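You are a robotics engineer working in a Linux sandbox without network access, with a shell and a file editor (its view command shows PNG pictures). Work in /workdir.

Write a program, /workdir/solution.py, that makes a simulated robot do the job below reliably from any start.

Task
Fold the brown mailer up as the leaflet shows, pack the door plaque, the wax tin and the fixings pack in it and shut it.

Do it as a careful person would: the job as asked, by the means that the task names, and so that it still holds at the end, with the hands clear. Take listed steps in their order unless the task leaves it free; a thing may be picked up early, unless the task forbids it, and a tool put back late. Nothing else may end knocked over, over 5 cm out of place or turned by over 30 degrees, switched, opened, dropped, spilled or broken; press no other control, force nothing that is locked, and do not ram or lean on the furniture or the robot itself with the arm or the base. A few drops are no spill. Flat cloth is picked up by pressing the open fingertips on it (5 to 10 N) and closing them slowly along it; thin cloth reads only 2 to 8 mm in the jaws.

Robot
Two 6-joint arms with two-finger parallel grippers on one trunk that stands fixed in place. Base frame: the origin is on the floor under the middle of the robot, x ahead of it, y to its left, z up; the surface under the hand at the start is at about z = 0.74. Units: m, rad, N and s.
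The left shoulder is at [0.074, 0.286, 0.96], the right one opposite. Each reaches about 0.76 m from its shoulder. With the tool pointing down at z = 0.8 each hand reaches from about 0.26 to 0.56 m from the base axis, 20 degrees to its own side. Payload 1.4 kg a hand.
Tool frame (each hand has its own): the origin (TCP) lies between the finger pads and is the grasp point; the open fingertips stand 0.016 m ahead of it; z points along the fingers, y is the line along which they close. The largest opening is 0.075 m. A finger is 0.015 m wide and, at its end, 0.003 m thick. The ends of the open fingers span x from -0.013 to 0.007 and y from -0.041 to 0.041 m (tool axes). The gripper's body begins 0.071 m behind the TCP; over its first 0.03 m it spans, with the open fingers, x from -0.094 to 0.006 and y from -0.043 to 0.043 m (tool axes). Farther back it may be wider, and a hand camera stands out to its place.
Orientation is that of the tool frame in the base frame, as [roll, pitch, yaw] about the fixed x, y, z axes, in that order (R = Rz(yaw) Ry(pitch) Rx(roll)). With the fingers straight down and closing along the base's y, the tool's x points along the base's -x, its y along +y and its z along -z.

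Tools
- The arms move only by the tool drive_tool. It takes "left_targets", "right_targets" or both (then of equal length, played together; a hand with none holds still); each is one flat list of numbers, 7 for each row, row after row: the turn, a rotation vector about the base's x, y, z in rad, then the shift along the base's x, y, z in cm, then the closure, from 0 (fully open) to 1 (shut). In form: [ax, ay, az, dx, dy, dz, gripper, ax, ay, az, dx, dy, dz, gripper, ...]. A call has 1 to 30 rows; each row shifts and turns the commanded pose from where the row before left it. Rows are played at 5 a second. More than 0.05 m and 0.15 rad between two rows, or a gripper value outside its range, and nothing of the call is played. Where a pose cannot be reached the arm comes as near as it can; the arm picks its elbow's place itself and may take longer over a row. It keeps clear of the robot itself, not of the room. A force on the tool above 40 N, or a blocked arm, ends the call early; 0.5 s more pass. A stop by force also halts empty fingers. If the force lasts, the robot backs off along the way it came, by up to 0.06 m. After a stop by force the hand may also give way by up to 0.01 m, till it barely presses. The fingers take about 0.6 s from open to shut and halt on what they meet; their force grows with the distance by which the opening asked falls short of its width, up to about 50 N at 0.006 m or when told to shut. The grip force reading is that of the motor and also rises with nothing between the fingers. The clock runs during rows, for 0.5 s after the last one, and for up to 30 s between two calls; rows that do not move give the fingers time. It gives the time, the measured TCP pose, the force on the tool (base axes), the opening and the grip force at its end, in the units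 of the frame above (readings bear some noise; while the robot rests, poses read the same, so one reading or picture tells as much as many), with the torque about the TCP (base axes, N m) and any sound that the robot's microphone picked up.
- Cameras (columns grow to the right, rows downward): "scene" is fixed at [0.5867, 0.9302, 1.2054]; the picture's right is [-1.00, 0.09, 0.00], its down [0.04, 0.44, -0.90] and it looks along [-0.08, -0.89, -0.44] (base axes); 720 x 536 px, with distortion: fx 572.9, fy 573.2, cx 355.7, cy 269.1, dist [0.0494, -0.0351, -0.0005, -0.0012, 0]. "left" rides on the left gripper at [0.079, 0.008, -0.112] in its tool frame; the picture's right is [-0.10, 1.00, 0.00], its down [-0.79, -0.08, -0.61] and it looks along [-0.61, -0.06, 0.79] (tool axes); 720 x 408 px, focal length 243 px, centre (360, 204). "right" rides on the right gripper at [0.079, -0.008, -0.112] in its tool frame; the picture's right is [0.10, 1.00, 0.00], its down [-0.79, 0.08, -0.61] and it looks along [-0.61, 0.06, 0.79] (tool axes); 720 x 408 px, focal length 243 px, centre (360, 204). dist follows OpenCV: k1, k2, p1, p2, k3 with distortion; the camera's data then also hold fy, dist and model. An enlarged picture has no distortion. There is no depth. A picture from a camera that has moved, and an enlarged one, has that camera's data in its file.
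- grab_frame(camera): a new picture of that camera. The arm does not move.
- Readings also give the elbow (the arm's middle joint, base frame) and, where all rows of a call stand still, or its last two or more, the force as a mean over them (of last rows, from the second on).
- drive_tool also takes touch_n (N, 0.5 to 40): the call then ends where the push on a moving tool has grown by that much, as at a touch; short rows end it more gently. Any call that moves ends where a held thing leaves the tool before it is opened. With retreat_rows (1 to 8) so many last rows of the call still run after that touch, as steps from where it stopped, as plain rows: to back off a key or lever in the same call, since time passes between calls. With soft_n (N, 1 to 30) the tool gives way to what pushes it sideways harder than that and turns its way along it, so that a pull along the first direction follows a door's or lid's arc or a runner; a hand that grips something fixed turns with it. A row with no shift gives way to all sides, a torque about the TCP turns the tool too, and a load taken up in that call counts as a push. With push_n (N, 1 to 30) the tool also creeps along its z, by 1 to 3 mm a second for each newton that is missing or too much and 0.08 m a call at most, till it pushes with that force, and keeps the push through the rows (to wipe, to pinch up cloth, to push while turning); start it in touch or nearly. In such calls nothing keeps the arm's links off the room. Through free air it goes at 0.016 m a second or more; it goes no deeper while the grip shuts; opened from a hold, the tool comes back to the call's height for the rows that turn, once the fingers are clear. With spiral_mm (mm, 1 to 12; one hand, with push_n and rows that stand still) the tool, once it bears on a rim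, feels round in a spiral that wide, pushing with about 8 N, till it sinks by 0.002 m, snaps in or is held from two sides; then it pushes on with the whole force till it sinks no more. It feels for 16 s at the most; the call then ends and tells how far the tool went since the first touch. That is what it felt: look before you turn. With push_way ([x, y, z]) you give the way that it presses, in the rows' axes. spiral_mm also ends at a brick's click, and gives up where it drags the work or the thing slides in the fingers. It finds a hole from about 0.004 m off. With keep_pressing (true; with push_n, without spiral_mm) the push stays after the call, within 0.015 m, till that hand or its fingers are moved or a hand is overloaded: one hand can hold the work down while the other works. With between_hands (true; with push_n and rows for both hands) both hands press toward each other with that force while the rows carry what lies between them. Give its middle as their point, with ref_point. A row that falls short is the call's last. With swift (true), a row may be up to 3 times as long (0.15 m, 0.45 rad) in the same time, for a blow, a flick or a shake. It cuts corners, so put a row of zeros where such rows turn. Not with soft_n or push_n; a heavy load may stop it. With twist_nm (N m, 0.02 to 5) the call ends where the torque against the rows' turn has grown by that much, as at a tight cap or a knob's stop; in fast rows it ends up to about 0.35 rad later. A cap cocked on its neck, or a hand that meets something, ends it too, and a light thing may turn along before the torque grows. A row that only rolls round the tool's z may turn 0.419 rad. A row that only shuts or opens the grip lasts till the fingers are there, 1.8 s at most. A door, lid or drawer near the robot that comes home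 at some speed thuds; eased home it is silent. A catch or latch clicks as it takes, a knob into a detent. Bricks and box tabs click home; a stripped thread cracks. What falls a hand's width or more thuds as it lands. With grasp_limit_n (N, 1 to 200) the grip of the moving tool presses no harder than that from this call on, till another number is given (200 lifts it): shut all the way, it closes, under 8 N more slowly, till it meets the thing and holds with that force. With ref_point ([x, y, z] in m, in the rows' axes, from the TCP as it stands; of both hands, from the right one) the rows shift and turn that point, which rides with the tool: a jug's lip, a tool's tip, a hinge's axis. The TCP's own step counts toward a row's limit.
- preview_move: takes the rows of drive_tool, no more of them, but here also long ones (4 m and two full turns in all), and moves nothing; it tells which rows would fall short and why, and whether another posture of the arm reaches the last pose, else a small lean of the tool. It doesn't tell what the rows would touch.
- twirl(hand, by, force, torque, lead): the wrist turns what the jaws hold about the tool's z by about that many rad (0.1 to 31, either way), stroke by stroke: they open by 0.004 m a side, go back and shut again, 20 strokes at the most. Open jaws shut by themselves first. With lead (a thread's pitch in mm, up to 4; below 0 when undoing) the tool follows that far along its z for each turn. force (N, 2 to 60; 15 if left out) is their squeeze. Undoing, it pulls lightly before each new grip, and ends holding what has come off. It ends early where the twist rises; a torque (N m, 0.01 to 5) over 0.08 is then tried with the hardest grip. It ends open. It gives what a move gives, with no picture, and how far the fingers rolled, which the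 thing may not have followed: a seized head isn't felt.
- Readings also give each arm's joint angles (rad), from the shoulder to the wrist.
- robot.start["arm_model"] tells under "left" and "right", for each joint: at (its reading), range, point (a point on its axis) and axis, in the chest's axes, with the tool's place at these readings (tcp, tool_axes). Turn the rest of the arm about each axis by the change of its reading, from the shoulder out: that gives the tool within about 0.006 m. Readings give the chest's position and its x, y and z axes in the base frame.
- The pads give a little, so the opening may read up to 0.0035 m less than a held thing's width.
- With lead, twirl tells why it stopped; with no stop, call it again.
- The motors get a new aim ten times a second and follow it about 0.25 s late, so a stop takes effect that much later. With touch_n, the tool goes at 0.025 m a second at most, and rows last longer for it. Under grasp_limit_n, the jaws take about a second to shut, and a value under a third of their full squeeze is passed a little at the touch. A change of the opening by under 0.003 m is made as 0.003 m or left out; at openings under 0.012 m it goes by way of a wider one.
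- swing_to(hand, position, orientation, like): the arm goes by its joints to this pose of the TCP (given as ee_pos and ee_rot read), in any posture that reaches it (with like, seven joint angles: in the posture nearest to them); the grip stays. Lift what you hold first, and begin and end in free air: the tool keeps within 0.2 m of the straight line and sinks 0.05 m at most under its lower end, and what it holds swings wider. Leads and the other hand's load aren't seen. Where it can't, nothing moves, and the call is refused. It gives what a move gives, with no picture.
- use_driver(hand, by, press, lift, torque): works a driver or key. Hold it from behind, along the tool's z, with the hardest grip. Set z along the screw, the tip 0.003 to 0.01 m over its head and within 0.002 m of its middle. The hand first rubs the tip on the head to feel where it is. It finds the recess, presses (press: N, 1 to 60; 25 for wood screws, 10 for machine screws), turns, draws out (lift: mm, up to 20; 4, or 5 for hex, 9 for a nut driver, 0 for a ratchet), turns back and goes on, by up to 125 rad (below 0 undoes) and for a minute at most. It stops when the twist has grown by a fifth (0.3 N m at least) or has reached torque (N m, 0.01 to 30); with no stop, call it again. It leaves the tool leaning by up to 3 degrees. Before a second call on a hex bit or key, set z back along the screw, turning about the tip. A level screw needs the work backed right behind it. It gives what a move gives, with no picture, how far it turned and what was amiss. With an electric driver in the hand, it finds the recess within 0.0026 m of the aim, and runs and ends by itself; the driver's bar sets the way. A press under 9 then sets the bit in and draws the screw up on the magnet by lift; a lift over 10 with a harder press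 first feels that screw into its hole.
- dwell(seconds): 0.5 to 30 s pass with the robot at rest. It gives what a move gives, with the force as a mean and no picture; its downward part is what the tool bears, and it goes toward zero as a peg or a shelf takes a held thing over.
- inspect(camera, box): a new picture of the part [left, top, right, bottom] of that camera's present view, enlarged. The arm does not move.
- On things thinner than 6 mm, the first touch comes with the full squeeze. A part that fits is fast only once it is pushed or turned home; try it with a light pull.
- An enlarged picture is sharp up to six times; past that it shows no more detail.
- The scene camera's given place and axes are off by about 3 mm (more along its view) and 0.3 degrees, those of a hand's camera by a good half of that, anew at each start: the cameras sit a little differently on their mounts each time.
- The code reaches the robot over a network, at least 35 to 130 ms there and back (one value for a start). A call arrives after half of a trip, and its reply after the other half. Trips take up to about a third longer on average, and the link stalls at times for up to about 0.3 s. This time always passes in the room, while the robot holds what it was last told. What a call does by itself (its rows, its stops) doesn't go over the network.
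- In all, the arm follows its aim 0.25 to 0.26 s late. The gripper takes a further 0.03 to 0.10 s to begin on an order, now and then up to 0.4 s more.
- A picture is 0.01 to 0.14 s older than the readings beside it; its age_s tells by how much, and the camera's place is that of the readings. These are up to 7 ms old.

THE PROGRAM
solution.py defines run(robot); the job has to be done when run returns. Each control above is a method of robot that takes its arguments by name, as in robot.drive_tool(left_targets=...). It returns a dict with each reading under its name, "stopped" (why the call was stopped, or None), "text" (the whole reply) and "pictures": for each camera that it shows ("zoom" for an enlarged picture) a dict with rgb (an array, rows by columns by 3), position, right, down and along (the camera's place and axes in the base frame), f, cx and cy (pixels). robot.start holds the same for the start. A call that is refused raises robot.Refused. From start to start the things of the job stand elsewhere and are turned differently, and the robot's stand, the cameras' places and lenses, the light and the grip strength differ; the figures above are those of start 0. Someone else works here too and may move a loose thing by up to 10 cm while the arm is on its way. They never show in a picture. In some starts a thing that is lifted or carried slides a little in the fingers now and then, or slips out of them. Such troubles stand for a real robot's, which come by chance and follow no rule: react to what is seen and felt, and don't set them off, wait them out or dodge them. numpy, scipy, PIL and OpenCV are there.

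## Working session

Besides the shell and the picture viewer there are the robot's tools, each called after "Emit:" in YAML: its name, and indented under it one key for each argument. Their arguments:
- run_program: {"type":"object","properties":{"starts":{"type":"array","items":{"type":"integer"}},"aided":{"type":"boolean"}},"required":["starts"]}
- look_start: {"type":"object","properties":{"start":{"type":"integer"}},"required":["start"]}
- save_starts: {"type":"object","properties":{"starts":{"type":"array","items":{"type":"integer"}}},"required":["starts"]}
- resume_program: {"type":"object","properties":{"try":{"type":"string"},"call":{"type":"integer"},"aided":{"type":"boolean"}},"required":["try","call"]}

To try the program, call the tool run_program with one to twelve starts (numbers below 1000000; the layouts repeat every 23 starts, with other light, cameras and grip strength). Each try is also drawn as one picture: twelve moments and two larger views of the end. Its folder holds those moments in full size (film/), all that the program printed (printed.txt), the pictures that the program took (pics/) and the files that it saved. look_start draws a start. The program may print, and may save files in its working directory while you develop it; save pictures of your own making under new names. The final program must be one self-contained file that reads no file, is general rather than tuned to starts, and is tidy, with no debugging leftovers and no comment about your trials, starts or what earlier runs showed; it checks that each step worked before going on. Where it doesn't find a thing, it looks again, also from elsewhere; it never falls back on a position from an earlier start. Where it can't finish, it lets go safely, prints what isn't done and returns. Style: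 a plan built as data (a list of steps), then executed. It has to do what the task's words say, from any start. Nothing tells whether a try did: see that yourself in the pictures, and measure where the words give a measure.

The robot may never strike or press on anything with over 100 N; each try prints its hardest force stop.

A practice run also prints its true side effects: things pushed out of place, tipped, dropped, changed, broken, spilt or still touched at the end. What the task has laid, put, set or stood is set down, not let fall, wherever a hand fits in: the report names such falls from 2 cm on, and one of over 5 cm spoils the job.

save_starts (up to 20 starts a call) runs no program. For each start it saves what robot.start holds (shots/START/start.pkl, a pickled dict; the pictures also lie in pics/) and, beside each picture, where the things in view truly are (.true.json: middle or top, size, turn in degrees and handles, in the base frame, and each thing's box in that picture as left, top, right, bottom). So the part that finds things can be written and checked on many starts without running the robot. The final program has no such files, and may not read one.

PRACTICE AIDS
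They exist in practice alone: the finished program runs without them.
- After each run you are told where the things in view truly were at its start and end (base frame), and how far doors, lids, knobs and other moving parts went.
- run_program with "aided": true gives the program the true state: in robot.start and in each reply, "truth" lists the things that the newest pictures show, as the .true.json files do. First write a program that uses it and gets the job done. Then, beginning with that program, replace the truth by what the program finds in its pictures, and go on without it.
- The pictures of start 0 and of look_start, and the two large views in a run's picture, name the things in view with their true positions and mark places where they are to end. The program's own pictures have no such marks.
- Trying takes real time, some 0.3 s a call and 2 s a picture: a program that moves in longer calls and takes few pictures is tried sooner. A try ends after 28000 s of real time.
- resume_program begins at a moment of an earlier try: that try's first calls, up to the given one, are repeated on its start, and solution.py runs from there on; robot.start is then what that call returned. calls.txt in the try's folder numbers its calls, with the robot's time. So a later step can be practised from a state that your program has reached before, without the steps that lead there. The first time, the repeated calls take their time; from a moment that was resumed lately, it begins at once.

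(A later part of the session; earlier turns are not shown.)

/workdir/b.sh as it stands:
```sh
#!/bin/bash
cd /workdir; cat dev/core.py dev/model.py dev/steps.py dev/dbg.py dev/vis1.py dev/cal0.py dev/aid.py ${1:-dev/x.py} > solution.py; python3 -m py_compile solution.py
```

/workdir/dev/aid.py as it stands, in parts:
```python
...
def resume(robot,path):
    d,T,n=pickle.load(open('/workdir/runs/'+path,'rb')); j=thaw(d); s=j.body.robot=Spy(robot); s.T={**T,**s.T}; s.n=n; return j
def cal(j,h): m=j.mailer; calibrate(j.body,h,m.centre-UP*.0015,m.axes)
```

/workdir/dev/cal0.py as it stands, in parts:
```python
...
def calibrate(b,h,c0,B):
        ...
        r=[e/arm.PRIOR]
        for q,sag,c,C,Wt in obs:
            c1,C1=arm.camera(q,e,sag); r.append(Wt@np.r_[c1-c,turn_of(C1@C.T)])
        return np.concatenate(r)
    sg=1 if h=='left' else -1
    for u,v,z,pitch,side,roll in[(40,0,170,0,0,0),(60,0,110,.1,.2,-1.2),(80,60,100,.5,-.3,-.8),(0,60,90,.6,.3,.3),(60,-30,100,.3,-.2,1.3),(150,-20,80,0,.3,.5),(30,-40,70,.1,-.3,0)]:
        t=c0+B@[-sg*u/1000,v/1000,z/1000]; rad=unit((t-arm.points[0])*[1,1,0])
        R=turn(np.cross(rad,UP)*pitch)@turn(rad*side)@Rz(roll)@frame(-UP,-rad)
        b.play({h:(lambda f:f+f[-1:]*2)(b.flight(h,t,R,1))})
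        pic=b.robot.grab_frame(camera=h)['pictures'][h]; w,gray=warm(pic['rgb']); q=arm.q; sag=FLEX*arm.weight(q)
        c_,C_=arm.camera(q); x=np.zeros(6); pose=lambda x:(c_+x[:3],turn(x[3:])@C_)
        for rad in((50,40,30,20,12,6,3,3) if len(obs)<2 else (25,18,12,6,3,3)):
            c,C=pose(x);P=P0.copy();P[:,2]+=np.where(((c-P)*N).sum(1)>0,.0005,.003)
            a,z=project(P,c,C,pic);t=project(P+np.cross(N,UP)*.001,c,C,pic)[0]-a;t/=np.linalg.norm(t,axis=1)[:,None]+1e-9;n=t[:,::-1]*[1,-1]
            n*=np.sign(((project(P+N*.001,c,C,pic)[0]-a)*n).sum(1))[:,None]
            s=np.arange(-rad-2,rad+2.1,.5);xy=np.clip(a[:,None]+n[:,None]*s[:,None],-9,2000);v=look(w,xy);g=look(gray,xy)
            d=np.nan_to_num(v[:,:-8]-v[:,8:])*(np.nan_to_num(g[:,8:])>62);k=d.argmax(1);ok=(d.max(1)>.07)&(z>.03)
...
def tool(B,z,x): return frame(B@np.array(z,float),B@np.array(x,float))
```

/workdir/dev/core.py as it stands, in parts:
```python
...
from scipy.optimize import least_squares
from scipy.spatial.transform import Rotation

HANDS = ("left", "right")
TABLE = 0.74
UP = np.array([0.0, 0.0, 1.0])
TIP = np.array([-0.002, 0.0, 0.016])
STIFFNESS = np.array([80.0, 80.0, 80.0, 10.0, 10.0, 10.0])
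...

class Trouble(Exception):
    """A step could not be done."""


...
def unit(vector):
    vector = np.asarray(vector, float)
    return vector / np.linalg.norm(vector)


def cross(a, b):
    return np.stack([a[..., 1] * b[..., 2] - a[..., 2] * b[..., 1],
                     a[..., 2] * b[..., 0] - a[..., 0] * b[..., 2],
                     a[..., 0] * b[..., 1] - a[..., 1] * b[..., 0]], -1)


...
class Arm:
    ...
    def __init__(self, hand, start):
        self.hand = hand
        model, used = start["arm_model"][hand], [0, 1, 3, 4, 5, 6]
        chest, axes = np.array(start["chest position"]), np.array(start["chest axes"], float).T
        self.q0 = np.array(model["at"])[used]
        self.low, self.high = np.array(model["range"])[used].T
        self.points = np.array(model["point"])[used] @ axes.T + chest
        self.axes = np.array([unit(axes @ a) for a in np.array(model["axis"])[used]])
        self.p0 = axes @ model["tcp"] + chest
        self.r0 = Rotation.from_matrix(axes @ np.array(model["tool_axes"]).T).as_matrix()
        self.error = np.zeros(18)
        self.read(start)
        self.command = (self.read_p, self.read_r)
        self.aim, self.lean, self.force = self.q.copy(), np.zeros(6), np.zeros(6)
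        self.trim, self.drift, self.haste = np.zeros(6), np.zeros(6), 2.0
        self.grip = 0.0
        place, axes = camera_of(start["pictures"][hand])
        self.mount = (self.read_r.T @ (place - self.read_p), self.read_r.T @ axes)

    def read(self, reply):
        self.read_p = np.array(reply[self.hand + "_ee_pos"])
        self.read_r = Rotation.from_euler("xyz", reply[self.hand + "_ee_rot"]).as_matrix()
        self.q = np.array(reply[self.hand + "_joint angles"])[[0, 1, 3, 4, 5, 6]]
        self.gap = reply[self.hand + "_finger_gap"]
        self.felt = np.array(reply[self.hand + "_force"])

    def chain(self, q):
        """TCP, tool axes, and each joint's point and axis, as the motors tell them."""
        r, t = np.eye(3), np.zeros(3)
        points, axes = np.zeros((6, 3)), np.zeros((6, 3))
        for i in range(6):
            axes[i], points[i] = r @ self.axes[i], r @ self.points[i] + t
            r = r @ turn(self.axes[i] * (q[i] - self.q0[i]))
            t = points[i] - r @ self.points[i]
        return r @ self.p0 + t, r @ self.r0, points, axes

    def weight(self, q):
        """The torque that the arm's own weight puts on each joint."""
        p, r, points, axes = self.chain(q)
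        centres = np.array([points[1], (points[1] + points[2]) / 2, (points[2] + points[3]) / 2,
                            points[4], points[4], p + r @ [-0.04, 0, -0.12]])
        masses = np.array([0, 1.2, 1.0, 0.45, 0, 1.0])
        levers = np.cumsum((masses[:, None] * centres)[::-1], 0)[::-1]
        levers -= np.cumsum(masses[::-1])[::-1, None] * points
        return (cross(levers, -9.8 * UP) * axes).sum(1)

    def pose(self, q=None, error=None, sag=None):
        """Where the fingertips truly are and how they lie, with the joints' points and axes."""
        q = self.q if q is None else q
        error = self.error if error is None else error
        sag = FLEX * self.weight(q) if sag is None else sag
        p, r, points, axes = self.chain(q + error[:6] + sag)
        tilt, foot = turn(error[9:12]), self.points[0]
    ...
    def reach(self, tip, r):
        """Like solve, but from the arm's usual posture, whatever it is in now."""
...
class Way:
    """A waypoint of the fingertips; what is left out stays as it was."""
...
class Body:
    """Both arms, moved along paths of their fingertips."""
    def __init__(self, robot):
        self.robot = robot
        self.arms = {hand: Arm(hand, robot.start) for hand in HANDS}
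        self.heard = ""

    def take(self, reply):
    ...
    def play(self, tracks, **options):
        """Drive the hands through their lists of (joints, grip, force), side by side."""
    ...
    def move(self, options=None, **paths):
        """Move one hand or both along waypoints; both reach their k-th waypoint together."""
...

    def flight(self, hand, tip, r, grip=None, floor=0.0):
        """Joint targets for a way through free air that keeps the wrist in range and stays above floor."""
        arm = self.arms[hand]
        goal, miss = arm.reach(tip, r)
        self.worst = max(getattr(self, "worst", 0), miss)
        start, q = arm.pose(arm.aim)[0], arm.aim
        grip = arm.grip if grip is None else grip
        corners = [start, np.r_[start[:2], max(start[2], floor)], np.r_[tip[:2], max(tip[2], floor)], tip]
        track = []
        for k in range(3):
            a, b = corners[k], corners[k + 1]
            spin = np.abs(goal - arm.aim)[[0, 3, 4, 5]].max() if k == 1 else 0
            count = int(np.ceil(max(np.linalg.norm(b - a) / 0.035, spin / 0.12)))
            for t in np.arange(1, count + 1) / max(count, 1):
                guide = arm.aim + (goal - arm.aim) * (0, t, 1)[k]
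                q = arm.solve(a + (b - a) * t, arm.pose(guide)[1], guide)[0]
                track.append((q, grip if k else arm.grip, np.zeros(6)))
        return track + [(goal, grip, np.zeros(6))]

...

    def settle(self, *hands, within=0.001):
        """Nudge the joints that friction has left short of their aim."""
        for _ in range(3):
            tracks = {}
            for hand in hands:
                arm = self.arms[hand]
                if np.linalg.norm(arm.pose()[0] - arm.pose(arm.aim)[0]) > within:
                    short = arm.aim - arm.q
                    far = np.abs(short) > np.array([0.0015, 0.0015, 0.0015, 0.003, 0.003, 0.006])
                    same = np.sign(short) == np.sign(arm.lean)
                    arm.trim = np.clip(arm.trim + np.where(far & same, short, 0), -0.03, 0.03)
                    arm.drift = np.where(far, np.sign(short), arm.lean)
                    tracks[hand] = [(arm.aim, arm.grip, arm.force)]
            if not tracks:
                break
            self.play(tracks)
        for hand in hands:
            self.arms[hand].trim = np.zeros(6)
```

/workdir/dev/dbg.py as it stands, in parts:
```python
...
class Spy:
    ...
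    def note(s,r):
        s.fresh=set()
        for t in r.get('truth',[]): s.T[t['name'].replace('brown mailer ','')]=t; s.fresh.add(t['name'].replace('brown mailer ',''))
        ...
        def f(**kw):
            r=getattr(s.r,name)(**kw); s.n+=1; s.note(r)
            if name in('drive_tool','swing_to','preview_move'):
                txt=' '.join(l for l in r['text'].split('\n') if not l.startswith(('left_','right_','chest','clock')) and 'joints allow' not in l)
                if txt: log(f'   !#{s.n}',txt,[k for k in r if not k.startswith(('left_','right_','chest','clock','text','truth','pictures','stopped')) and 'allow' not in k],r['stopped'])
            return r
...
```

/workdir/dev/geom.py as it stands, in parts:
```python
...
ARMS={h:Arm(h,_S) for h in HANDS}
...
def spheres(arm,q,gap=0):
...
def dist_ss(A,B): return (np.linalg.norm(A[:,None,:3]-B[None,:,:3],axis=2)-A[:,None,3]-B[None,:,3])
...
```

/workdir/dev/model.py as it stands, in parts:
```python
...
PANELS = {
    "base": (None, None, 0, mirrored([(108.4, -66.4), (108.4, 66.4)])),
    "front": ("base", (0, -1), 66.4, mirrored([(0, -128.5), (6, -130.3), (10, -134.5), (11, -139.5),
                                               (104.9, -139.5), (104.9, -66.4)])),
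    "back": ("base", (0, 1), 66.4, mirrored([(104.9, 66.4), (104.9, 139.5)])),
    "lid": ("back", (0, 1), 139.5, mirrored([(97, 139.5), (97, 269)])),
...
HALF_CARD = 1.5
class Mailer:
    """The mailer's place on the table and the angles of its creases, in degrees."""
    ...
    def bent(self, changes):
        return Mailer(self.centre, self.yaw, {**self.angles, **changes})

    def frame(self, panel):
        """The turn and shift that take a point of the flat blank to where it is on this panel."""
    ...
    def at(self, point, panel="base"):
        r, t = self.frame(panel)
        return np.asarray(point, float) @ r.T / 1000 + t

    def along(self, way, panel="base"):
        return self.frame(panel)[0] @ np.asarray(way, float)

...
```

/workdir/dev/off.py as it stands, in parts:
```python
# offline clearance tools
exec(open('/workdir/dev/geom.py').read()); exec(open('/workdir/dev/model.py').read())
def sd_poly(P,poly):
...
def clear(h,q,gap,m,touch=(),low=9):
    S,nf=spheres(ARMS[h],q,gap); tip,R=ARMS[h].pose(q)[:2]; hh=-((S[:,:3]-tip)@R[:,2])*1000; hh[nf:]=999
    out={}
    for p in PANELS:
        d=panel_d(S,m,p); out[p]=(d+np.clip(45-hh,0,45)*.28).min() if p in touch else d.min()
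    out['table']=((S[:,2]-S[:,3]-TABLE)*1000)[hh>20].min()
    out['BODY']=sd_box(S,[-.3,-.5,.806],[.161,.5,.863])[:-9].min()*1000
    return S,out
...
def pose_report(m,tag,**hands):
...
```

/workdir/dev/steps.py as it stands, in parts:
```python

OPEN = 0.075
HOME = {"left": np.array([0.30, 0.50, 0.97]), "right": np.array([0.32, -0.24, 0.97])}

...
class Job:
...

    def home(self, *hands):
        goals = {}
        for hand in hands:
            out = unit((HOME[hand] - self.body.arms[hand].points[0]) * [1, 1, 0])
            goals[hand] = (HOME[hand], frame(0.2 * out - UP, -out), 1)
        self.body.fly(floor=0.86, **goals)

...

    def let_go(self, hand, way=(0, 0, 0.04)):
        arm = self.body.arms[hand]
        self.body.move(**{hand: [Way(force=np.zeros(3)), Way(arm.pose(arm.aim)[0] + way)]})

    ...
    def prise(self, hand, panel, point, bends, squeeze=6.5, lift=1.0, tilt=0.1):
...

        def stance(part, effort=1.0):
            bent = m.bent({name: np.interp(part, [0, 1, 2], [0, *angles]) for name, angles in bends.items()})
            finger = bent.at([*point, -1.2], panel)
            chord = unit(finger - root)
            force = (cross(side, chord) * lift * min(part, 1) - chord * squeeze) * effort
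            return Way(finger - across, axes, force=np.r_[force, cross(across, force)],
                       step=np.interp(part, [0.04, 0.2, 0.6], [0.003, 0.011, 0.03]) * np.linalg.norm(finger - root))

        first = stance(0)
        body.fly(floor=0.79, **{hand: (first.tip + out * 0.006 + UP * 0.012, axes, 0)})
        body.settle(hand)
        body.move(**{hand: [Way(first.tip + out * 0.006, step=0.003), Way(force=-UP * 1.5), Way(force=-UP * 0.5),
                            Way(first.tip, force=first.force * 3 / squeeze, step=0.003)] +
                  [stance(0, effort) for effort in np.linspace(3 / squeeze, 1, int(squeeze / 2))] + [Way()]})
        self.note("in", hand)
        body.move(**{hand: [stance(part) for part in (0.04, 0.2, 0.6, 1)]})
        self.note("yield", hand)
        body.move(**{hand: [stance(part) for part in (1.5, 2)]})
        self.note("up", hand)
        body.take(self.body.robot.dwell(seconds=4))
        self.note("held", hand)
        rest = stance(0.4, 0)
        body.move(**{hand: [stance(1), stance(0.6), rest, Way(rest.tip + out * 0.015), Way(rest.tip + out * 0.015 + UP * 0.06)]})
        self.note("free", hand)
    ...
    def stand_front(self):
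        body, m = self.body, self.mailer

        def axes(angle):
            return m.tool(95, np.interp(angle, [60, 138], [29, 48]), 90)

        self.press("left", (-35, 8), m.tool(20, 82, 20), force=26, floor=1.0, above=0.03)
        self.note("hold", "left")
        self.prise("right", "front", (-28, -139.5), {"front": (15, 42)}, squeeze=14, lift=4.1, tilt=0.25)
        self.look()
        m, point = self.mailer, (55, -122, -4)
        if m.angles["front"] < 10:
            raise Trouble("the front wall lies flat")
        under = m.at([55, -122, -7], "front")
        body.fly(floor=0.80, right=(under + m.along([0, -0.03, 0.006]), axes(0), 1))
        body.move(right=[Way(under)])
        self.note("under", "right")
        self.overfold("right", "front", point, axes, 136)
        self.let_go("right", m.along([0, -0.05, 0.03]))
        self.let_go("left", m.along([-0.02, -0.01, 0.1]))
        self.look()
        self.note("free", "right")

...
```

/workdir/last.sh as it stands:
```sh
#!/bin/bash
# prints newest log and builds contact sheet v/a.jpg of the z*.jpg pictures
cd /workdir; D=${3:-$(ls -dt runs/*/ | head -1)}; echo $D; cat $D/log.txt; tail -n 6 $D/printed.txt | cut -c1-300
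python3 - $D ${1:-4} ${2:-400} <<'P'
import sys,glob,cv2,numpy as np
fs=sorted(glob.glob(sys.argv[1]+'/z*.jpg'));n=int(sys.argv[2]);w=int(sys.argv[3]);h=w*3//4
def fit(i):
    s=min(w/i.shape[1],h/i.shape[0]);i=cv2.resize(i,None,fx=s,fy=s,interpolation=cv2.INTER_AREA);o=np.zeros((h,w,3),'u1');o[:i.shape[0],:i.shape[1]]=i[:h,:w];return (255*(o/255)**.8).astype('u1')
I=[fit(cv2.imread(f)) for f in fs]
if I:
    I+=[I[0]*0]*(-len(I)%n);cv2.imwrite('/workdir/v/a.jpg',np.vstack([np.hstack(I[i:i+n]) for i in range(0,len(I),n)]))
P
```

```bash
cd /workdir && cp dev/core.py dev/core_old.py && python3 - <<'E'
s=open('dev/core.py').read()
# batched kinematics
a=s.index('    def chain(self, q):'); b=s.index('    def weight(')
s=s[:a]+'''    def chain(self, q):
        """TCP, tool axes, and each joint's point and axis, as the motors tell them; q may be a stack."""
        angle = (q - self.q0)[..., None, None]
        turns = np.eye(3) + np.sin(angle) * self.skews + (1 - np.cos(angle)) * (self.skews @ self.skews)
        r, t = np.eye(3), np.zeros(3)
        points, axes = np.zeros((2, *q.shape, 3))
        for i in range(6):
            axes[..., i, :], points[..., i, :] = r @ self.axes[i], r @ self.points[i] + t
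            r = r @ turns[..., i, :, :]
            t = points[..., i, :] - r @ self.points[i]
        return r @ self.p0 + t, r @ self.r0, points, axes

    def balls(self, q, gap):
        """Centres and radii of balls that wrap the hand and the arm, for a stack of joint readings."""
        p, r, points, axes = self.chain(q + self.error[:6])
        hand = np.array([(x, side * (gap * 500 + min(h / 6, 12)), -h, min(3 + h / 5, 9)) for side in (-1, 1)
                         for h in (3, 12, 25, 40, 55, 70) for x in np.linspace(0, 1 - h * 0.85 - (h > 60) * 22, 1 + h // 14)] + HAND_BALLS) / 1000
        wrist = p + r @ (TIP + [-0.042, 0, -0.183])
        back = cross(axes[:, 4], axes[:, 3])
        knuckle = wrist + back * np.sign((back * (points[:, 3] - wrist)).sum(1))[:, None] * 0.07
        links = [(wrist + axes[:, 4] * 0.066, knuckle, 3), (knuckle, points[:, 2] + UP * 0.03, 7), (points[:, 2], points[:, 1], 5)]
        centres = [p[:, None] + (hand[:, :3] + TIP) @ r.transpose(0, 2, 1)]
        centres += [np.linspace(a, b, count, axis=1) for a, b, count in links]
        return np.hstack(centres) + self.error[6:9], np.r_[hand[:, 3], np.full(15, 0.037)]

'''+s[b:]
s=s.replace('''        self.p0 = axes @ model["tcp"] + chest
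''','''        self.skews = cross(np.eye(3), self.axes[:, None])
        self.p0 = axes @ model["tcp"] + chest
''')
s=s.replace('''

class Trouble''','''LEVERS = np.array([0.55, 0.55, 0.45, 0.27, 0.21, 0.1])
HAND_BALLS = ([(x, y, -92, 15) for x in (-80, -55, -30, -5) for y in (-28, 0, 28)] +
              [(-42, 0, -h, 30) for h in (125, 155, 190)] + [(x, 0, -139, 8) for x in (5, 25, 45, 65)] + [(90, 0, -139, 18)])
# What the arms keep clear of: the middle, axes and half sizes of the table, the robot's stand and the leaflet's side.
FURNITURE = [(np.array([0.4, 0, TABLE - 0.5]), np.eye(3), np.array([1, 1, 0.515])),
             (np.array([0.0, 0, 0.83]), np.eye(3), np.array([0.161, 0.6, 0.033])),
             (np.array([0.9, 0.3, 0.9]), np.eye(3), np.array([0.2, 0.4, 0.3]))]


class Trouble''',1)
a=s.index('    def flight('); b=s.index('    def settle(')
s=s[:a]+'''    def clearance(self, hand, q, gap):
        """How near the arm comes to anything, for a stack of joint readings."""
        centres, radii = self.arms[hand].balls(q, gap)
        other = self.arms[HANDS[hand == "left"]]
        places, sizes = other.balls(other.aim[None], other.gap)
        near = (cdist(centres.reshape(-1, 3), places[0]) - sizes).min(1).reshape(len(q), -1)
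        for middle, axes, half in FURNITURE + self.obstacles:
            out = np.abs((centres[:, :-2] - middle) @ axes) - half
            near[:, :-2] = np.minimum(near[:, :-2], np.linalg.norm(np.maximum(out, 0), axis=2) + np.minimum(out.max(2), 0))
        return (near - radii).min(1)

    def route(self, hand, goal, gap):
        """Joint targets through free air to goal, found by growing a tree from either end."""
        arm, random = self.arms[hand], np.random.default_rng(0)
        ends = np.array([arm.aim, goal])
        room = self.clearance(hand, ends, gap) - 0.004

        def line(a, b):
            return np.linspace(a, b, int(np.abs(b - a) @ LEVERS / 0.015) + 2)[1:]

        def free(q, margin):
            need = np.minimum(margin, (room + 0.08 * (np.abs(q[:, None] - ends) @ LEVERS)).min(1))
            return np.cumprod(self.clearance(hand, q, gap) >= need).sum()

        def grow(tree, toward, margin):
            path = min(tree, key=lambda path: np.abs(path[-1] - toward) @ LEVERS)
            steps = line(path[-1], toward)
            count = free(steps, margin)
            if count:
                tree.append(path + [steps[count - 1]])
            return count == len(steps)

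        trees = [[ends[0]]], [[ends[1]]]
        for attempt in range(900):
            margin, side = np.interp(attempt, [150, 700], [0.025, 0.008]), attempt % 2
            if attempt:
                centre = ends[side] + (ends[1 - side] - ends[side]) * random.uniform() ** 2
                stray = random.normal(size=6) * [1, 1.3, 1.3, 1.5, 1, 1.2] * random.uniform(0.1, 0.55)
                grow(trees[side], np.clip(centre + stray, arm.low + 0.1, [*arm.high[:2] - 0.1, 2.4, *arm.high[3:] - 0.1]), margin)
            if grow(trees[1 - side], trees[side][-1][-1], margin):
                break
        else:
            raise Trouble(f"the {hand} hand finds no free way")
        corners = trees[0][-1] + trees[1][-1][-2::-1]
        path = np.vstack([corners[0]] + [line(a, b) for a, b in zip(corners, corners[1:])])
        for _ in range(80 if attempt else 0):
            i, k = np.sort(random.choice(len(path), 2, replace=False))
            cut = line(path[i], path[k])
            if len(cut) < k - i and free(cut, margin) == len(cut):
                path = np.vstack([path[:i + 1], cut, path[k + 1:]])
        pace = np.clip(self.clearance(hand, path, gap)[1:], 0.012, 0.04)
        balls = arm.balls(path, gap)[0]
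        rows = np.r_[0, np.cumsum(np.linalg.norm(np.diff(balls, axis=0), axis=2).max(1) / pace + 1e-6)]
        times = np.linspace(0, rows[-1], int(rows[-1]) + 2)[1:]
        return np.column_stack([np.interp(times, rows, joint) for joint in path.T])

    def fly(self, hand, tip, r, grip=1):
        arm = self.arms[hand]
        goal, miss = arm.reach(tip, r)
        self.worst = max(getattr(self, "worst", 0), miss)
        path = self.route(hand, goal, OPEN * (1 - min(grip, arm.grip)))
        self.play({hand: [(q, grip, np.zeros(6)) for q in path]})

'''+s[b:]
s=s.replace("from scipy.spatial.transform","from scipy.spatial.distance import cdist\nfrom scipy.spatial.transform").replace('TIP = np.array','OPEN = 0.075\nTIP = np.array').replace('''        self.heard = ""
''','''        self.obstacles = []
''')
open('dev/core.py','w').write(s)

s=open('dev/model.py').read()
s+='''
    def slabs(self):
        """Each panel as a thin block: its middle, axes and half sizes."""
        blocks = []
        for panel, (_, _, _, outline) in PANELS.items():
            low, high = np.min(outline, 0), np.max(outline, 0)
            blocks.append((self.at([*(low + high) / 2, 0], panel), self.frame(panel)[0], np.r_[(high - low) / 2, HALF_CARD] / 1000))
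        return blocks
'''
open('dev/model.py','w').write(s)

import re
s=open('dev/steps.py').read()
s=s.replace("OPEN = 0.075\n","")
a=s.index('    def home('); b=s.index('    def let_go(')
s=s[:a]+'''    def fly(self, hand, tip, axes, grip=1):
        self.body.obstacles = self.mailer.slabs()
        self.body.fly(hand, tip, axes, grip)

    def home(self, *hands):
        for hand in hands:
            out = unit((HOME[hand] - self.body.arms[hand].points[0]) * [1, 1, 0])
            self.fly(hand, HOME[hand], frame(0.2 * out - UP, -out))

    def press(self, hand, point, axes, force=14, grip=1, above=0.02):
        """Pin the card to the table."""
        body, tip = self.body, self.mailer.at([*point, HALF_CARD])
        self.fly(hand, tip + UP * above, axes, grip)
        body.settle(hand, within=0.002)
        body.move(**{hand: [Way(tip + UP * 0.001, step=0.007), Way(force=-UP * force / 3), Way(force=-UP * force)]})

'''+s[b:]
s=re.sub(r", floor=[0-9.]+","",s)
s=s.replace("body.fly(floor=0.79, **{hand: (first.tip + out * 0.006 + UP * 0.012, axes, 0)})","self.fly(hand, first.tip + out * 0.006 + UP * 0.016, axes, 0)")
s=re.sub(r"body\.fly\((?:floor=[0-9.]+, )?(left|right)=\((.*), 1\)\)",r'self.fly("\1", \2)',s)
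open('dev/steps.py','w').write(s)
s=open('dev/aid.py').read()
s=s.replace("s.T={**T,**s.T}; s.n=n; return j","s.T={**T,**s.T}; s.n=n\n    for a in j.body.arms.values(): a.skews=cross(np.eye(3),a.axes[:,None])\n    return j")
open('dev/aid.py','w').write(s)
s=open('dev/cal0.py').read()
s=s.replace("b.play({h:(lambda f:f+f[-1:]*2)(b.flight(h,t,R,1))})","b.fly(h,t,R,1); b.move(**{h:[Way()]})")
open('dev/cal0.py','w').write(s)
E
grep -n "fly(" dev/steps.py; cat > o1.py <<'E'
exec(open('dev/off.py').read())
import time
class R: start=_S
b=Body(R); m=Mailer((.39,.20),-18).bent({'back':76,'lid':15}); b.obstacles=m.slabs(); L=b.arms['left']
print(np.abs(L.chain(L.q)[0]-L.read_p).max(), L.low,L.high, L.balls(L.q[None],0)[0].shape)
L.aim=L.reach(m.at([-11,137,100]),m.tool(-70,32,-80))[0]; g=L.reach(m.at([-35,8,30]),m.tool(20,82,20))[0]
t=time.time(); P=b.route('left',g,0); print(time.time()-t,len(P))
for q in P[::2]: print(m.axes.T@(L.pose(q)[0]-m.centre)*1000,q,b.clearance('left',q[None],0)*1000,round(min(clear('left',q,0,m)[1].values())))
E
python3 o1.py
```

```text
15:    def fly(self, hand, tip, axes, grip=1):
17:        self.body.fly(hand, tip, axes, grip)
22:            self.fly(hand, HOME[hand], frame(0.2 * out - UP, -out))
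27:        self.fly(hand, tip + UP * above, axes, grip)
106:        self.fly(hand, first.tip + out * 0.006 + UP * 0.016, axes, 0)
139:        self.fly("left", m.at([-107, 305, -12], "tuck"), axes(start))
174:        self.fly("left", first + m.along([-0.03, 0.11, 0.05]), axes(start))
197:        self.fly("right", under + m.along([0, -0.03, 0.006]), axes(0))
0.00040585959652783554 [-2.58 -1.54  0.03 -1.54  0.03 -2.06] [3.02 2.06 3.05 1.54 3.11 2.06] (1, 69, 3)
1.486954927444458 31
[  8.42 163.22  79.64] [-0.41  0.88  1.31  1.19  0.77 -0.82] [67.09] 75
[ 60.46 175.98  98.58] [-0.33  0.76  1.34  0.95  0.84 -0.86] [86.98] 89
[114.39 171.09 139.84] [-0.24  0.67  1.35  0.78  0.89 -0.93] [62.99] 63
[161.12 145.86 188.52] [-0.13  0.58  1.35  0.65  0.93 -0.98] [41.69] 44
[191.57 106.47 228.9 ] [-0.03  0.52  1.34  0.57  0.97 -1.01] [30.15] 33
[211.37  57.42 258.01] [ 0.09  0.47  1.36  0.49  1.03 -1.02] [41.33] 44
[222.66  -7.86 282.5 ] [ 0.23  0.41  1.41  0.38  1.13 -1.  ] [33.52] 36
[223.77 -71.69 308.52] [ 0.38  0.35  1.46  0.29  1.22 -0.98] [50.23] 53
[208.59 -89.   279.72] [ 0.43  0.34  1.54  0.27  1.3  -0.88] [43.1] 44
[184.94 -69.29 225.33] [ 0.41  0.36  1.62  0.31  1.35 -0.75] [28.23] 29
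[159.7  -51.95 183.66] [ 0.39  0.37  1.69  0.34  1.39 -0.64] [25.81] 27
[130.71 -36.15 146.46] [ 0.36  0.39  1.76  0.37  1.42 -0.53] [25.79] 27
[ 95.4  -20.75 110.78] [ 0.34  0.4   1.83  0.4   1.46 -0.42] [28.36] 29
[48.61 -4.88 74.54] [ 0.31  0.42  1.92  0.44  1.51 -0.28] [34.76] 36
[-5.77  8.75 43.77] [ 0.28  0.44  2.02  0.49  1.56 -0.13] [29.46] 29
[-35.01   8.    29.98] [ 0.3   0.43  2.11  0.46  1.62 -0.02] [17.58] 27
```

```bash
cd /workdir; ./b.sh
```

```text
(no output)
```

Emit:
resume_program:
  try: "037_start8"
  call: 117
  aided: true

```text
start 8: the program crashed; ended at 264 s after 10 calls; force stops 0; side effects: mailer is still touched; picture: runs/040_start8/film.png
truly, at the start (base frame, m): brown mailer middle [0.376, 0.112, 0.741], turned -59.0 degrees; door plaque middle [0.474, -0.234, 0.765], turned 93.0 degrees; brown mailer inside top [0.38, 0.114, 0.743], turned -59.0 degrees; wax tin middle [0.394, -0.234, 0.765], turned 90.0 degrees; fixings pack middle [0.314, -0.234, 0.765], turned 85.0 degrees; order board middle [0.394, -0.234, 0.748], turned 90.0 degrees; brown mailer front wall middle [0.288, 0.059, 0.741], turned to 0.0 degrees (shut 90.0, open 0.0); brown mailer right front ear middle [0.359, -0.056, 0.741], turned to -0.0 degrees (shut 90.0, open 0.0); brown mailer left front ear middle [0.22, 0.175, 0.741], turned to -0.0 degrees (shut 90.0, open 0.0); brown mailer right outer wall middle [0.451, -0.012, 0.741], turned to 0.0 degrees (shut 90.0, open 0.0); brown mailer back wall middle [0.465, 0.165, 0.741], turned to -0.0 degrees (shut 90.0, open 0.0); brown mailer left outer wall middle [0.301, 0.236, 0.741], turned to 0.0 degrees (shut 90.0, open 0.0); brown mailer right wall top middle [0.472, -0.046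, 0.741], turned to 0.0 degrees (shut 90.0, open 0.0); brown mailer left wall top middle [0.281, 0.27, 0.741], turned to 0.0 degrees (shut 90.0, open 0.0); brown mailer right back ear middle [0.533, 0.049, 0.741], turned to 0.0 degrees (shut 90.0, open 0.0); brown mailer right inner wall middle [0.492, -0.08, 0.741], turned to 0.0 degrees (shut 90.0, open 0.0)
truly, at the end (base frame, m): brown mailer middle [0.388, 0.196, 0.741], turned -19.0 degrees; brown mailer inside top [0.389, 0.2, 0.743], turned -19.0 degrees; wax tin middle [0.394, -0.234, 0.765], turned 90.0 degrees; fixings pack middle [0.314, -0.234, 0.765], turned 85.0 degrees; brown mailer front wall middle [0.355, 0.099, 0.742], turned to 0.0 degrees (shut 90.0, open 0.0); brown mailer back wall middle [0.412, 0.268, 0.777], turned to 75.3 degrees (shut 90.0, open 0.0); brown mailer left outer wall middle [0.25, 0.243, 0.742], turned to 0.0 degrees (shut 90.0, open 0.0); brown mailer left back ear middle [0.284, 0.311, 0.775], turned to -1.2 degrees (shut 90.0, open 0.0); brown mailer left front ear middle [0.228, 0.143, 0.742], turned to 0.0 degrees (shut 90.0, open 0.0); brown mailer left wall top middle [0.213, 0.255, 0.742], turned to 0.0 degrees (shut 90.0, open 0.0); brown mailer lid middle [0.415, 0.277, 0.877], turned to 14.3 degrees (shut 90.0, open 0.0); brown mailer left lid wing middle [0.297, 0.317, 0.878], turned to 0.0 degrees (shut 90.0, open 0.0); brown mailer right front ear middle [0.484, 0.057, 0.742], turned to 0.0 degrees (shut 90.0, open 0.0); brown mailer left inner wall middle [0.175, 0.268, 0.742], turned to -0.0 degrees (shut 90.0, open 0.0); brown mailer right outer wall middle [0.525, 0.15, 0.742], turned to 0.0 degrees (shut 90.0, open 0.0); brown mailer right back ear middle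 [0.54, 0.226, 0.775], turned to -1.2 degrees (shut 90.0, open 0.0)
truly, parts that move: brown mailer front wall turns from 90 (shut) to 0 (open) degrees: 0 at the start, 0 to 0 on the way, 0 at the end; brown mailer right front ear turns from 90 (shut) to 0 (open) degrees: -0 at the start, -0 to -0 on the way, 0 at the end; brown mailer left front ear turns from 90 (shut) to 0 (open) degrees: -0 at the start, -0 to -0 on the way, 0 at the end; brown mailer right outer wall turns from 90 (shut) to 0 (open) degrees: 0 at the start, 0 to 0 on the way, 0 at the end; brown mailer back wall turns from 90 (shut) to 0 (open) degrees: -0 at the start, -0 to 75.3 on the way, 75.3 at the end; brown mailer left outer wall turns from 90 (shut) to 0 (open) degrees: 0 at the start, 0 to 0 on the way, 0 at the end; brown mailer right wall top turns from 90 (shut) to 0 (open) degrees: 0 at the start, 0 to 0 on the way, 0 at the end; brown mailer left wall top turns from 90 (shut) to 0 (open) degrees: 0 at the start, 0 to 0 on the way, 0 at the end
Traceback (most recent call last):
  File "solution.py", line 800, in run
    j.stand_front(); shot(j,'end'); keep(j)
    ~~~~~~~~~~~~~^^
  File "solution.py", line 621, in stand_front
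    self.prise("right", "front", (-28, -139.5), {"front": (15, 42)}, squeeze=14, lift=4.1, tilt=0.25)
    ~~~~~~~~~~^^^^^^^^^^^^^^^^^^^^^^^^^^^^^^^^^^^^^^^^^^^^^^^^^^^^^^^^^^^^^^^^^^^^^^^^^^^^^^^^^^^^^^^
  File "solution.py", line 538, in prise
    body.move(**{hand: [Way(first.tip + out * 0.006, step=0.003), Way(force=-UP * 1.5), Way(force=-UP * 0.5),
    ~~~~~~~~~^^^^^^^^^^^^^^^^^^^^^^^^^^^^^^^^^^^^^^^^^^^^^^^^^^^^^^^^^^^^^^^^^^^^^^^^^^^^^^^^^^^^^^^^^^^^^^^^
  File "solution.py", line 269, in move
    self.play({hand: sum(self.trace(hand, ways, counts), []) for hand, ways in paths.items()}, **(options or {}))
    ~~~~~~~~~^^^^^^^^^^^^^^^^^^^^^^^^^^^^^^^^^^^^^^^^^^^^^^^^^^^^^^^^^^^^^^^^^^^^^^^^^^^^^^^^^^^^^^^^^^^^^^^^^^^^
  File "solution.py", line 236, in play
    raise Trouble("a pose was out of reach")
<run_path>.Trouble: a pose was out of reach
```

```bash
cd /workdir && ./last.sh 3 420
```

```text
runs/040_start8/
#123 t250 hold L[-44,9,-3] e[-9,1,-6] F[0,-1,29] | back=75 lid=14 RBE=-1 LBE=-1 | 388,196,-18.5  
   !#127 right hand out of reach, approached as far as the arm can: row 13 (row 13: the arm would meet the other arm; short by 0.016 m and 0.052 rad) ['right hand out of reach, approached as far as the arm can'] None
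  File "solution.py", line 269, in move
    self.play({hand: sum(self.trace(hand, ways, counts), []) for hand, ways in paths.items()}, **(options or {}))
    ~~~~~~~~~^^^^^^^^^^^^^^^^^^^^^^^^^^^^^^^^^^^^^^^^^^^^^^^^^^^^^^^^^^^^^^^^^^^^^^^^^^^^^^^^^^^^^^^^^^^^^^^^^^^^
  File "solution.py", line 236, in play
    raise Trouble("a pose was out of reach")
<run_path>.Trouble: a pose was out of reach
```

```bash
cd /workdir && cat >> dev/off.py <<'E'
def cmd_q(h,tip,R,F=(0,0,0),M=(0,0,0)):
    a=ARMS[h]; q=a.reach(tip,R)[0]; t,_,P,A=a.pose(q); return q+(np.cross(A,t-P)@np.array(F,float)+A@np.array(M,float))/STIFFNESS
def cmd_gap(l,r,gl=0,gr=0): return round(dist_ss(spheres(ARMS['left'],l,gl)[0],spheres(ARMS['right'],r,gr)[0]).min()*1000)
E
cat > o1.py <<'E'
exec(open('dev/off.py').read())
m=Mailer((.388,.196),-18.5).bent({'back':76,'lid':15})
def right(u,F,tilt=.25,rot=0):
    out=m.along([0,-1,0]); R=frame(-UP-tilt*out,m.along([-1,0,0])); ac=R[:,1]*np.sign(R[:,1]@out)*.0375
    return cmd_q('right',m.at([u,-139.5,0])-ac,R,-out*F)
for hp,hold in(((-35,8),(20,82,20)),((-35,8),(0,90,0)),((-35,15),(0,75,0)),((-35,15),(-30,75,-30)),((-20,15),(0,65,0)),((-20,15),(-20,65,0)),((-20,15),(-20,65,-30))):
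    l=cmd_q('left',m.at([*hp,1.5]),m.tool(*hold),[0,0,-26])
    pose_report(m,str(hp)+str(hold),left=(m.at([*hp,1.5]),m.tool(*hold),0,('base',)))
    for tilt in(.25,.5): print('   ',tilt,[(u,[cmd_gap(l,right(u,F,tilt),0,75) for F in(0,9,14)]) for u in(-28,25,50)])
E
python3 o1.py
```

```text
(-35, 8)(20, 82, 20) | L: q[0.3,0.5,2.1,0.4,1.6,-0.0] 
    0.25 [(-28, [23, -19, -39]), (25, [26, -7, -35]), (50, [40, 0, -21])]
    0.5 [(-28, [34, -10, -23]), (25, [36, 13, -18]), (50, [47, 18, -9])]
(-35, 8)(0, 90, 0) | L: q[0.3,0.6,2.0,0.6,1.6,-0.0] 
    0.25 [(-28, [29, -16, -28]), (25, [30, -2, -31]), (50, [31, 0, -29])]
    0.5 [(-28, [39, 1, -20]), (25, [38, 10, -15]), (50, [39, 18, -12])]
(-35, 15)(0, 75, 0) | L: q[0.3,0.4,2.3,0.2,1.6,-0.1] 
    0.25 [(-28, [34, -8, -26]), (25, [51, 19, -4]), (50, [70, 34, 17])]
    0.5 [(-28, [46, 12, -8]), (25, [59, 37, 9]), (50, [76, 50, 27])]
(-35, 15)(-30, 75, -30) | L: q[0.2,0.5,2.2,0.2,1.4,-0.1] tuck=-3 lid=-1
    0.25 [(-28, [49, -9, -2]), (25, [59, 24, 10]), (50, [73, 48, 24])]
    0.5 [(-28, [61, 15, 11]), (25, [68, 33, 24]), (50, [80, 53, 36])]
(-20, 15)(0, 65, 0) | L: q[0.3,0.4,2.4,-0.1,1.5,-0.1] 
    0.25 [(-28, [36, 7, -23]), (25, [69, 36, 22]), (50, [90, 56, 44])]
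    0.5 [(-28, [46, 22, -7]), (25, [74, 51, 30]), (50, [94, 69, 51])]
(-20, 15)(-20, 65, 0) | L: q[0.2,0.4,2.4,-0.1,1.4,-0.4] left_wing=8 tuck=9
    0.25 [(-28, [31, 7, -12]), (25, [71, 43, 24]), (50, [94, 61, 45])]
    0.5 [(-28, [41, 17, 3]), (25, [76, 59, 33]), (50, [98, 75, 54])]
(-20, 15)(-20, 65, -30) | L: q[0.1,0.4,2.4,-0.0,1.4,0.0] tuck=-14 lid=-13
    0.25 [(-28, [64, 3, 10]), (25, [82, 47, 34]), (50, [98, 71, 53])]
    0.5 [(-28, [73, 28, 21]), (25, [89, 57, 44]), (50, [103, 78, 62])]
```

```bash
cd /workdir && sed -i 's/self.press("left", (-35, 8), m.tool(20, 82, 20), force=26/self.press("left", (-18, 12), m.tool(0, 68, 0), force=26/; s/(-28, -139.5), {"front": (15, 42)}, squeeze=14, lift=4.1, tilt=0.25/(35, -139.5), {"front": (15, 42)}, squeeze=14, lift=4.1, tilt=0.35/' dev/steps.py && ./b.sh
```

```text
(no output)
```

Emit:
resume_program:
  try: "037_start8"
  call: 117
  aided: true

```text
start 8: the program crashed; ended at 285 s after 15 calls; force stops 0; side effects: mailer is still touched; picture: runs/041_start8/film.png
truly, at the start (base frame, m): brown mailer middle [0.376, 0.112, 0.741], turned -59.0 degrees; door plaque middle [0.474, -0.234, 0.765], turned 93.0 degrees; brown mailer inside top [0.38, 0.114, 0.743], turned -59.0 degrees; wax tin middle [0.394, -0.234, 0.765], turned 90.0 degrees; fixings pack middle [0.314, -0.234, 0.765], turned 85.0 degrees; order board middle [0.394, -0.234, 0.748], turned 90.0 degrees; brown mailer front wall middle [0.288, 0.059, 0.741], turned to 0.0 degrees (shut 90.0, open 0.0); brown mailer right front ear middle [0.359, -0.056, 0.741], turned to -0.0 degrees (shut 90.0, open 0.0); brown mailer left front ear middle [0.22, 0.175, 0.741], turned to -0.0 degrees (shut 90.0, open 0.0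); brown mailer right outer wall middle [0.451, -0.012, 0.741], turned to 0.0 degrees (shut 90.0, open 0.0); brown mailer back wall middle [0.465, 0.165, 0.741], turned to -0.0 degrees (shut 90.0, open 0.0); brown mailer left outer wall middle [0.301, 0.236, 0.741], turned to 0.0 degrees (shut 90.0, open 0.0); brown mailer right wall top middle [0.472, -0.046, 0.741], turned to 0.0 degrees (shut 90.0, open 0.0); brown mailer left wall top middle [0.281, 0.27, 0.741], turned to 0.0 degrees (shut 90.0, open 0.0); brown mailer right back ear middle [0.533, 0.049, 0.741], turned to 0.0 degrees (shut 90.0, open 0.0); brown mailer right inner wall middle [0.492, -0.08, 0.741], turned to 0.0 degrees (shut 90.0, open 0.0)
truly, at the end (base frame, m): brown mailer middle [0.388, 0.196, 0.741], turned -19.0 degrees; door plaque middle [0.474, -0.234, 0.765], turned 93.0 degrees; brown mailer inside top [0.389, 0.2, 0.743], turned -19.0 degrees; wax tin middle [0.394, -0.234, 0.765], turned 90.0 degrees; fixings pack middle [0.314, -0.234, 0.765], turned 85.0 degrees; brown mailer back wall middle [0.412, 0.268, 0.777], turned to 75.3 degrees (shut 90.0, open 0.0); brown mailer front wall middle [0.355, 0.099, 0.742], turned to 0.0 degrees (shut 90.0, open 0.0); brown mailer left outer wall middle [0.251, 0.243, 0.741], turned to 0.0 degrees (shut 90.0, open 0.0); brown mailer left back ear middle [0.284, 0.312, 0.775], turned to -1.2 degrees (shut 90.0, open 0.0); brown mailer lid middle [0.415, 0.277, 0.877], turned to 14.3 degrees (shut 90.0, open 0.0); brown mailer right front ear middle [0.484, 0.057, 0.742], turned to 0.0 degrees (shut 90.0, open 0.0); brown mailer left front ear middle [0.228, 0.143, 0.742], turned to 0.0 degrees (shut 90.0, open 0.0); brown mailer left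 wall top middle [0.213, 0.255, 0.742], turned to 0.0 degrees (shut 90.0, open 0.0); brown mailer left lid wing middle [0.297, 0.317, 0.878], turned to 0.0 degrees (shut 90.0, open 0.0); brown mailer right outer wall middle [0.526, 0.15, 0.742], turned to 0.0 degrees (shut 90.0, open 0.0); brown mailer right back ear middle [0.54, 0.226, 0.775], turned to -1.2 degrees (shut 90.0, open 0.0)
truly, parts that move: brown mailer front wall turns from 90 (shut) to 0 (open) degrees: 0 at the start, 0 to 0 on the way, 0 at the end; brown mailer right front ear turns from 90 (shut) to 0 (open) degrees: -0 at the start, -0 to -0 on the way, 0 at the end; brown mailer left front ear turns from 90 (shut) to 0 (open) degrees: -0 at the start, -0 to -0 on the way, 0 at the end; brown mailer right outer wall turns from 90 (shut) to 0 (open) degrees: 0 at the start, 0 to 0 on the way, 0 at the end; brown mailer back wall turns from 90 (shut) to 0 (open) degrees: -0 at the start, -0 to 75.3 on the way, 75.3 at the end; brown mailer left outer wall turns from 90 (shut) to 0 (open) degrees: 0 at the start, 0 to 0 on the way, 0 at the end; brown mailer right wall top turns from 90 (shut) to 0 (open) degrees: 0 at the start, 0 to 0 on the way, 0 at the end; brown mailer left wall top turns from 90 (shut) to 0 (open) degrees: 0 at the start, 0 to 0 on the way, 0 at the end
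Traceback (most recent call last):
  File "solution.py", line 800, in run
    j.stand_front(); shot(j,'end'); keep(j)
    ~~~~~~~~~~~~~^^
  File "solution.py", line 625, in stand_front
    raise Trouble("the front wall lies flat")
<run_path>.Trouble: the front wall lies flat
```

```bash
cd /workdir && ./last.sh 3 420
```

```text
runs/041_start8/
#123 t251 hold L[-31,14,-4] e[-13,1,-6] F[0,-1,32] | back=75 lid=14 RBE=-1 LBE=-1 | 388,196,-18.5  
#128 t266 in R[41,-34,58] e[7,70,47] F[1,-3,-3] gap74.1 | back=75 lid=14 RBE=-1 LBE=-1 | 388,196,-18.5  
#129 t269 yield R[41,-34,60] e[7,68,30] F[1,-2,-4] gap74.1 | back=75 lid=14 RBE=-1 LBE=-1 | 388,196,-18.5  
#130 t273 up R[42,-39,67] e[7,47,6] F[-2,-6,-2] gap74.1 | back=75 lid=14 RBE=-1 LBE=-1 | 388,196,-18.5  
#131 t278 held R[41,-39,67] e[7,48,7] F[0,-6,-2] gap74.1 | back=75 lid=14 RBE=-1 LBE=-1 | 388,196,-18.5  
#132 t284 free R[31,-116,79] e[-3,4,0] F[0,1,-1] gap74.5 | back=75 lid=14 RBE=-1 LBE=-1 | 388,196,-18.5  
  File "solution.py", line 800, in run
    j.stand_front(); shot(j,'end'); keep(j)
    ~~~~~~~~~~~~~^^
  File "solution.py", line 625, in stand_front
    raise Trouble("the front wall lies flat")
<run_path>.Trouble: the front wall lies flat
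```

```bash
cd /workdir && python3 - <<'E'
s=open('dev/steps.py').read()
a=s.index('        body.move(**{hand: [Way(first.tip + out * 0.006, step=0.003)'); b=s.index('        self.note("in", hand)')
s=s[:a]+'''        body.move(**{hand: [Way(first.tip + out * 0.006, step=0.003), Way(force=-UP * 2), Way()]})
        self.note("down", hand)
        body.move(**{hand: [Way(first.tip, step=0.003)] + [stance(0, effort, 2.5) for effort in np.linspace(0, 1, int(squeeze / 2) + 2)] + [Way()]})
'''+s[b:]
s=s.replace("def stance(part, effort=1.0):","def stance(part, effort=1.0, down=0.0):").replace("- chord * squeeze) * effort","- chord * squeeze) * effort - UP * down")
s=s.replace("body.move(**{hand: [stance(part) for part in (0.04, 0.2, 0.6, 1)]})","body.move(**{hand: [stance(0, down=1.2), stance(0)] + [stance(part) for part in (0.04, 0.2, 0.6, 1)]})")
open('dev/steps.py','w').write(s)
E
./b.sh
```

```text
(no output)
```

Emit:
resume_program:
  try: "041_start8"
  call: 117
  aided: true

```text
start 8: the program crashed; ended at 264 s after 10 calls; force stops 1, the hardest at 40 N; side effects: mailer is still touched; picture: runs/042_start8/film.png
truly, at the start (base frame, m): brown mailer middle [0.376, 0.112, 0.741], turned -59.0 degrees; door plaque middle [0.474, -0.234, 0.765], turned 93.0 degrees; brown mailer inside top [0.38, 0.114, 0.743], turned -59.0 degrees; wax tin middle [0.394, -0.234, 0.765], turned 90.0 degrees; fixings pack middle [0.314, -0.234, 0.765], turned 85.0 degrees; order board middle [0.394, -0.234, 0.748], turned 90.0 degrees; brown mailer front wall middle [0.288, 0.059, 0.741], turned to 0.0 degrees (shut 90.0, open 0.0); brown mailer right front ear middle [0.359, -0.056, 0.741], turned to -0.0 degrees (shut 90.0, open 0.0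); brown mailer left front ear middle [0.22, 0.175, 0.741], turned to -0.0 degrees (shut 90.0, open 0.0); brown mailer right outer wall middle [0.451, -0.012, 0.741], turned to 0.0 degrees (shut 90.0, open 0.0); brown mailer back wall middle [0.465, 0.165, 0.741], turned to -0.0 degrees (shut 90.0, open 0.0); brown mailer left outer wall middle [0.301, 0.236, 0.741], turned to 0.0 degrees (shut 90.0, open 0.0); brown mailer right wall top middle [0.472, -0.046, 0.741], turned to 0.0 degrees (shut 90.0, open 0.0); brown mailer left wall top middle [0.281, 0.27, 0.741], turned to 0.0 degrees (shut 90.0, open 0.0); brown mailer right back ear middle [0.533, 0.049, 0.741], turned to 0.0 degrees (shut 90.0, open 0.0); brown mailer right inner wall middle [0.492, -0.08, 0.741], turned to 0.0 degrees (shut 90.0, open 0.0)
truly, at the end (base frame, m): brown mailer middle [0.391, 0.205, 0.741], turned -16.0 degrees; brown mailer inside top [0.392, 0.209, 0.743], turned -16.0 degrees; wax tin middle [0.394, -0.234, 0.765], turned 90.0 degrees; fixings pack middle [0.314, -0.234, 0.765], turned 85.0 degrees; brown mailer front wall middle [0.362, 0.106, 0.742], turned to 0.3 degrees (shut 90.0, open 0.0); brown mailer back wall middle [0.412, 0.279, 0.777], turned to 74.1 degrees (shut 90.0, open 0.0); brown mailer right front ear middle [0.492, 0.07, 0.742], turned to 0.0 degrees (shut 90.0, open 0.0); brown mailer left outer wall middle [0.252, 0.246, 0.742], turned to 0.0 degrees (shut 90.0, open 0.0); brown mailer left back ear middle [0.283, 0.317, 0.775], turned to -1.2 degrees (shut 90.0, open 0.0); brown mailer lid middle [0.416, 0.29, 0.877], turned to 14.3 degrees (shut 90.0, open 0.0); brown mailer left front ear middle [0.233, 0.145, 0.742], turned to 0.0 degrees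 (shut 90.0, open 0.0); brown mailer left wall top middle [0.213, 0.257, 0.742], turned to 0.0 degrees (shut 90.0, open 0.0); brown mailer right outer wall middle [0.53, 0.165, 0.742], turned to 0.0 degrees (shut 90.0, open 0.0); brown mailer left lid wing middle [0.296, 0.325, 0.877], turned to 0.0 degrees (shut 90.0, open 0.0); brown mailer right back ear middle [0.542, 0.241, 0.775], turned to -1.2 degrees (shut 90.0, open 0.0); brown mailer right wall top middle [0.568, 0.154, 0.742], turned to 0.0 degrees (shut 90.0, open 0.0)
truly, parts that move: brown mailer front wall turns from 90 (shut) to 0 (open) degrees: 0 at the start, 0 to 0.3 on the way, 0.3 at the end; brown mailer right front ear turns from 90 (shut) to 0 (open) degrees: -0 at the start, -0 to -0 on the way, 0 at the end; brown mailer left front ear turns from 90 (shut) to 0 (open) degrees: -0 at the start, -0 to -0 on the way, 0 at the end; brown mailer right outer wall turns from 90 (shut) to 0 (open) degrees: 0 at the start, 0 to 0 on the way, 0 at the end; brown mailer back wall turns from 90 (shut) to 0 (open) degrees: -0 at the start, -0 to 75.3 on the way, 74.1 at the end; brown mailer left outer wall turns from 90 (shut) to 0 (open) degrees: 0 at the start, 0 to 0 on the way, 0 at the end; brown mailer right wall top turns from 90 (shut) to 0 (open) degrees: 0 at the start, 0 to 0 on the way, 0 at the end; brown mailer left wall top turns from 90 (shut) to 0 (open) degrees: 0 at the start, 0 to 0 on the way, 0 at the end
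Traceback (most recent call last):
  File "solution.py", line 800, in run
    j.stand_front(); shot(j,'end'); keep(j)
    ~~~~~~~~~~~~~^^
  File "solution.py", line 621, in stand_front
    self.prise("right", "front", (35, -139.5), {"front": (15, 42)}, squeeze=14, lift=4.1, tilt=0.35)
    ~~~~~~~~~~^^^^^^^^^^^^^^^^^^^^^^^^^^^^^^^^^^^^^^^^^^^^^^^^^^^^^^^^^^^^^^^^^^^^^^^^^^^^^^^^^^^^^^
  File "solution.py", line 540, in prise
    body.move(**{hand: [Way(first.tip, step=0.003)] + [stance(0, effort, 2.5) for effort in np.linspace(0, 1, int(squeeze / 2) + 2)] + [Way()]})
    ~~~~~~~~~^^^^^^^^^^^^^^^^^^^^^^^^^^^^^^^^^^^^^^^^^^^^^^^^^^^^^^^^^^^^^^^^^^^^^^^^^^^^^^^^^^^^^^^^^^^^^^^^^^^^^^^^^^^^^^^^^^^^^^^^^^^^^^^^^^^
  File "solution.py", line 269, in move
    self.play({hand: sum(self.trace(hand, ways, counts), []) for hand, ways in paths.items()}, **(options or {}))
    ~~~~~~~~~^^^^^^^^^^^^^^^^^^^^^^^^^^^^^^^^^^^^^^^^^^^^^^^^^^^^^^^^^^^^^^^^^^^^^^^^^^^^^^^^^^^^^^^^^^^^^^^^^^^^
  File "solution.py", line 234, in play
    raise Trouble("the move was stopped: " + self.reply["stopped"])
<run_path>.Trouble: the move was stopped: stopped in row 12 (left hand): the force on the tool passed its limit at 40 N (the readings are from after the stop); the commanded pose is now the measured one
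```

```bash
cd /workdir && sed -i 's/tail -n 6 $D\/printed.txt/tail -n 1 $D\/printed.txt/' last.sh; ./last.sh 3 420
```

```text
runs/042_start8/
#121 t249 hold L[-30,12,-3] e[-12,0,-6] F[-1,1,30] | back=75 lid=14 RBE=-1 LBE=-1 | 388,196,-18.5  
#126 t261 down R[31,-113,9] e[-3,-2,-2] F[-1,-1,6] gap74.5 | back=75 lid=14 RBE=-1 LBE=-1 | 388,196,-18.5  
   !#127 stops so far: 1, the hardest at 40 N stopped in row 12 (left hand): the force on the tool passed its limit at 40 N (the readings are from after the stop); the commanded pose is now the measured one ['stops so far'] stopped in row 12 (left hand): the force on the tool passed its limit at 40 N (the readings are from after the stop); the commanded pose is now the measured one
<run_path>.Trouble: the move was stopped: stopped in row 12 (left hand): the force on the tool passed its limit at 40 N (the readings are from after the stop); the commanded pose is now the measured one
```

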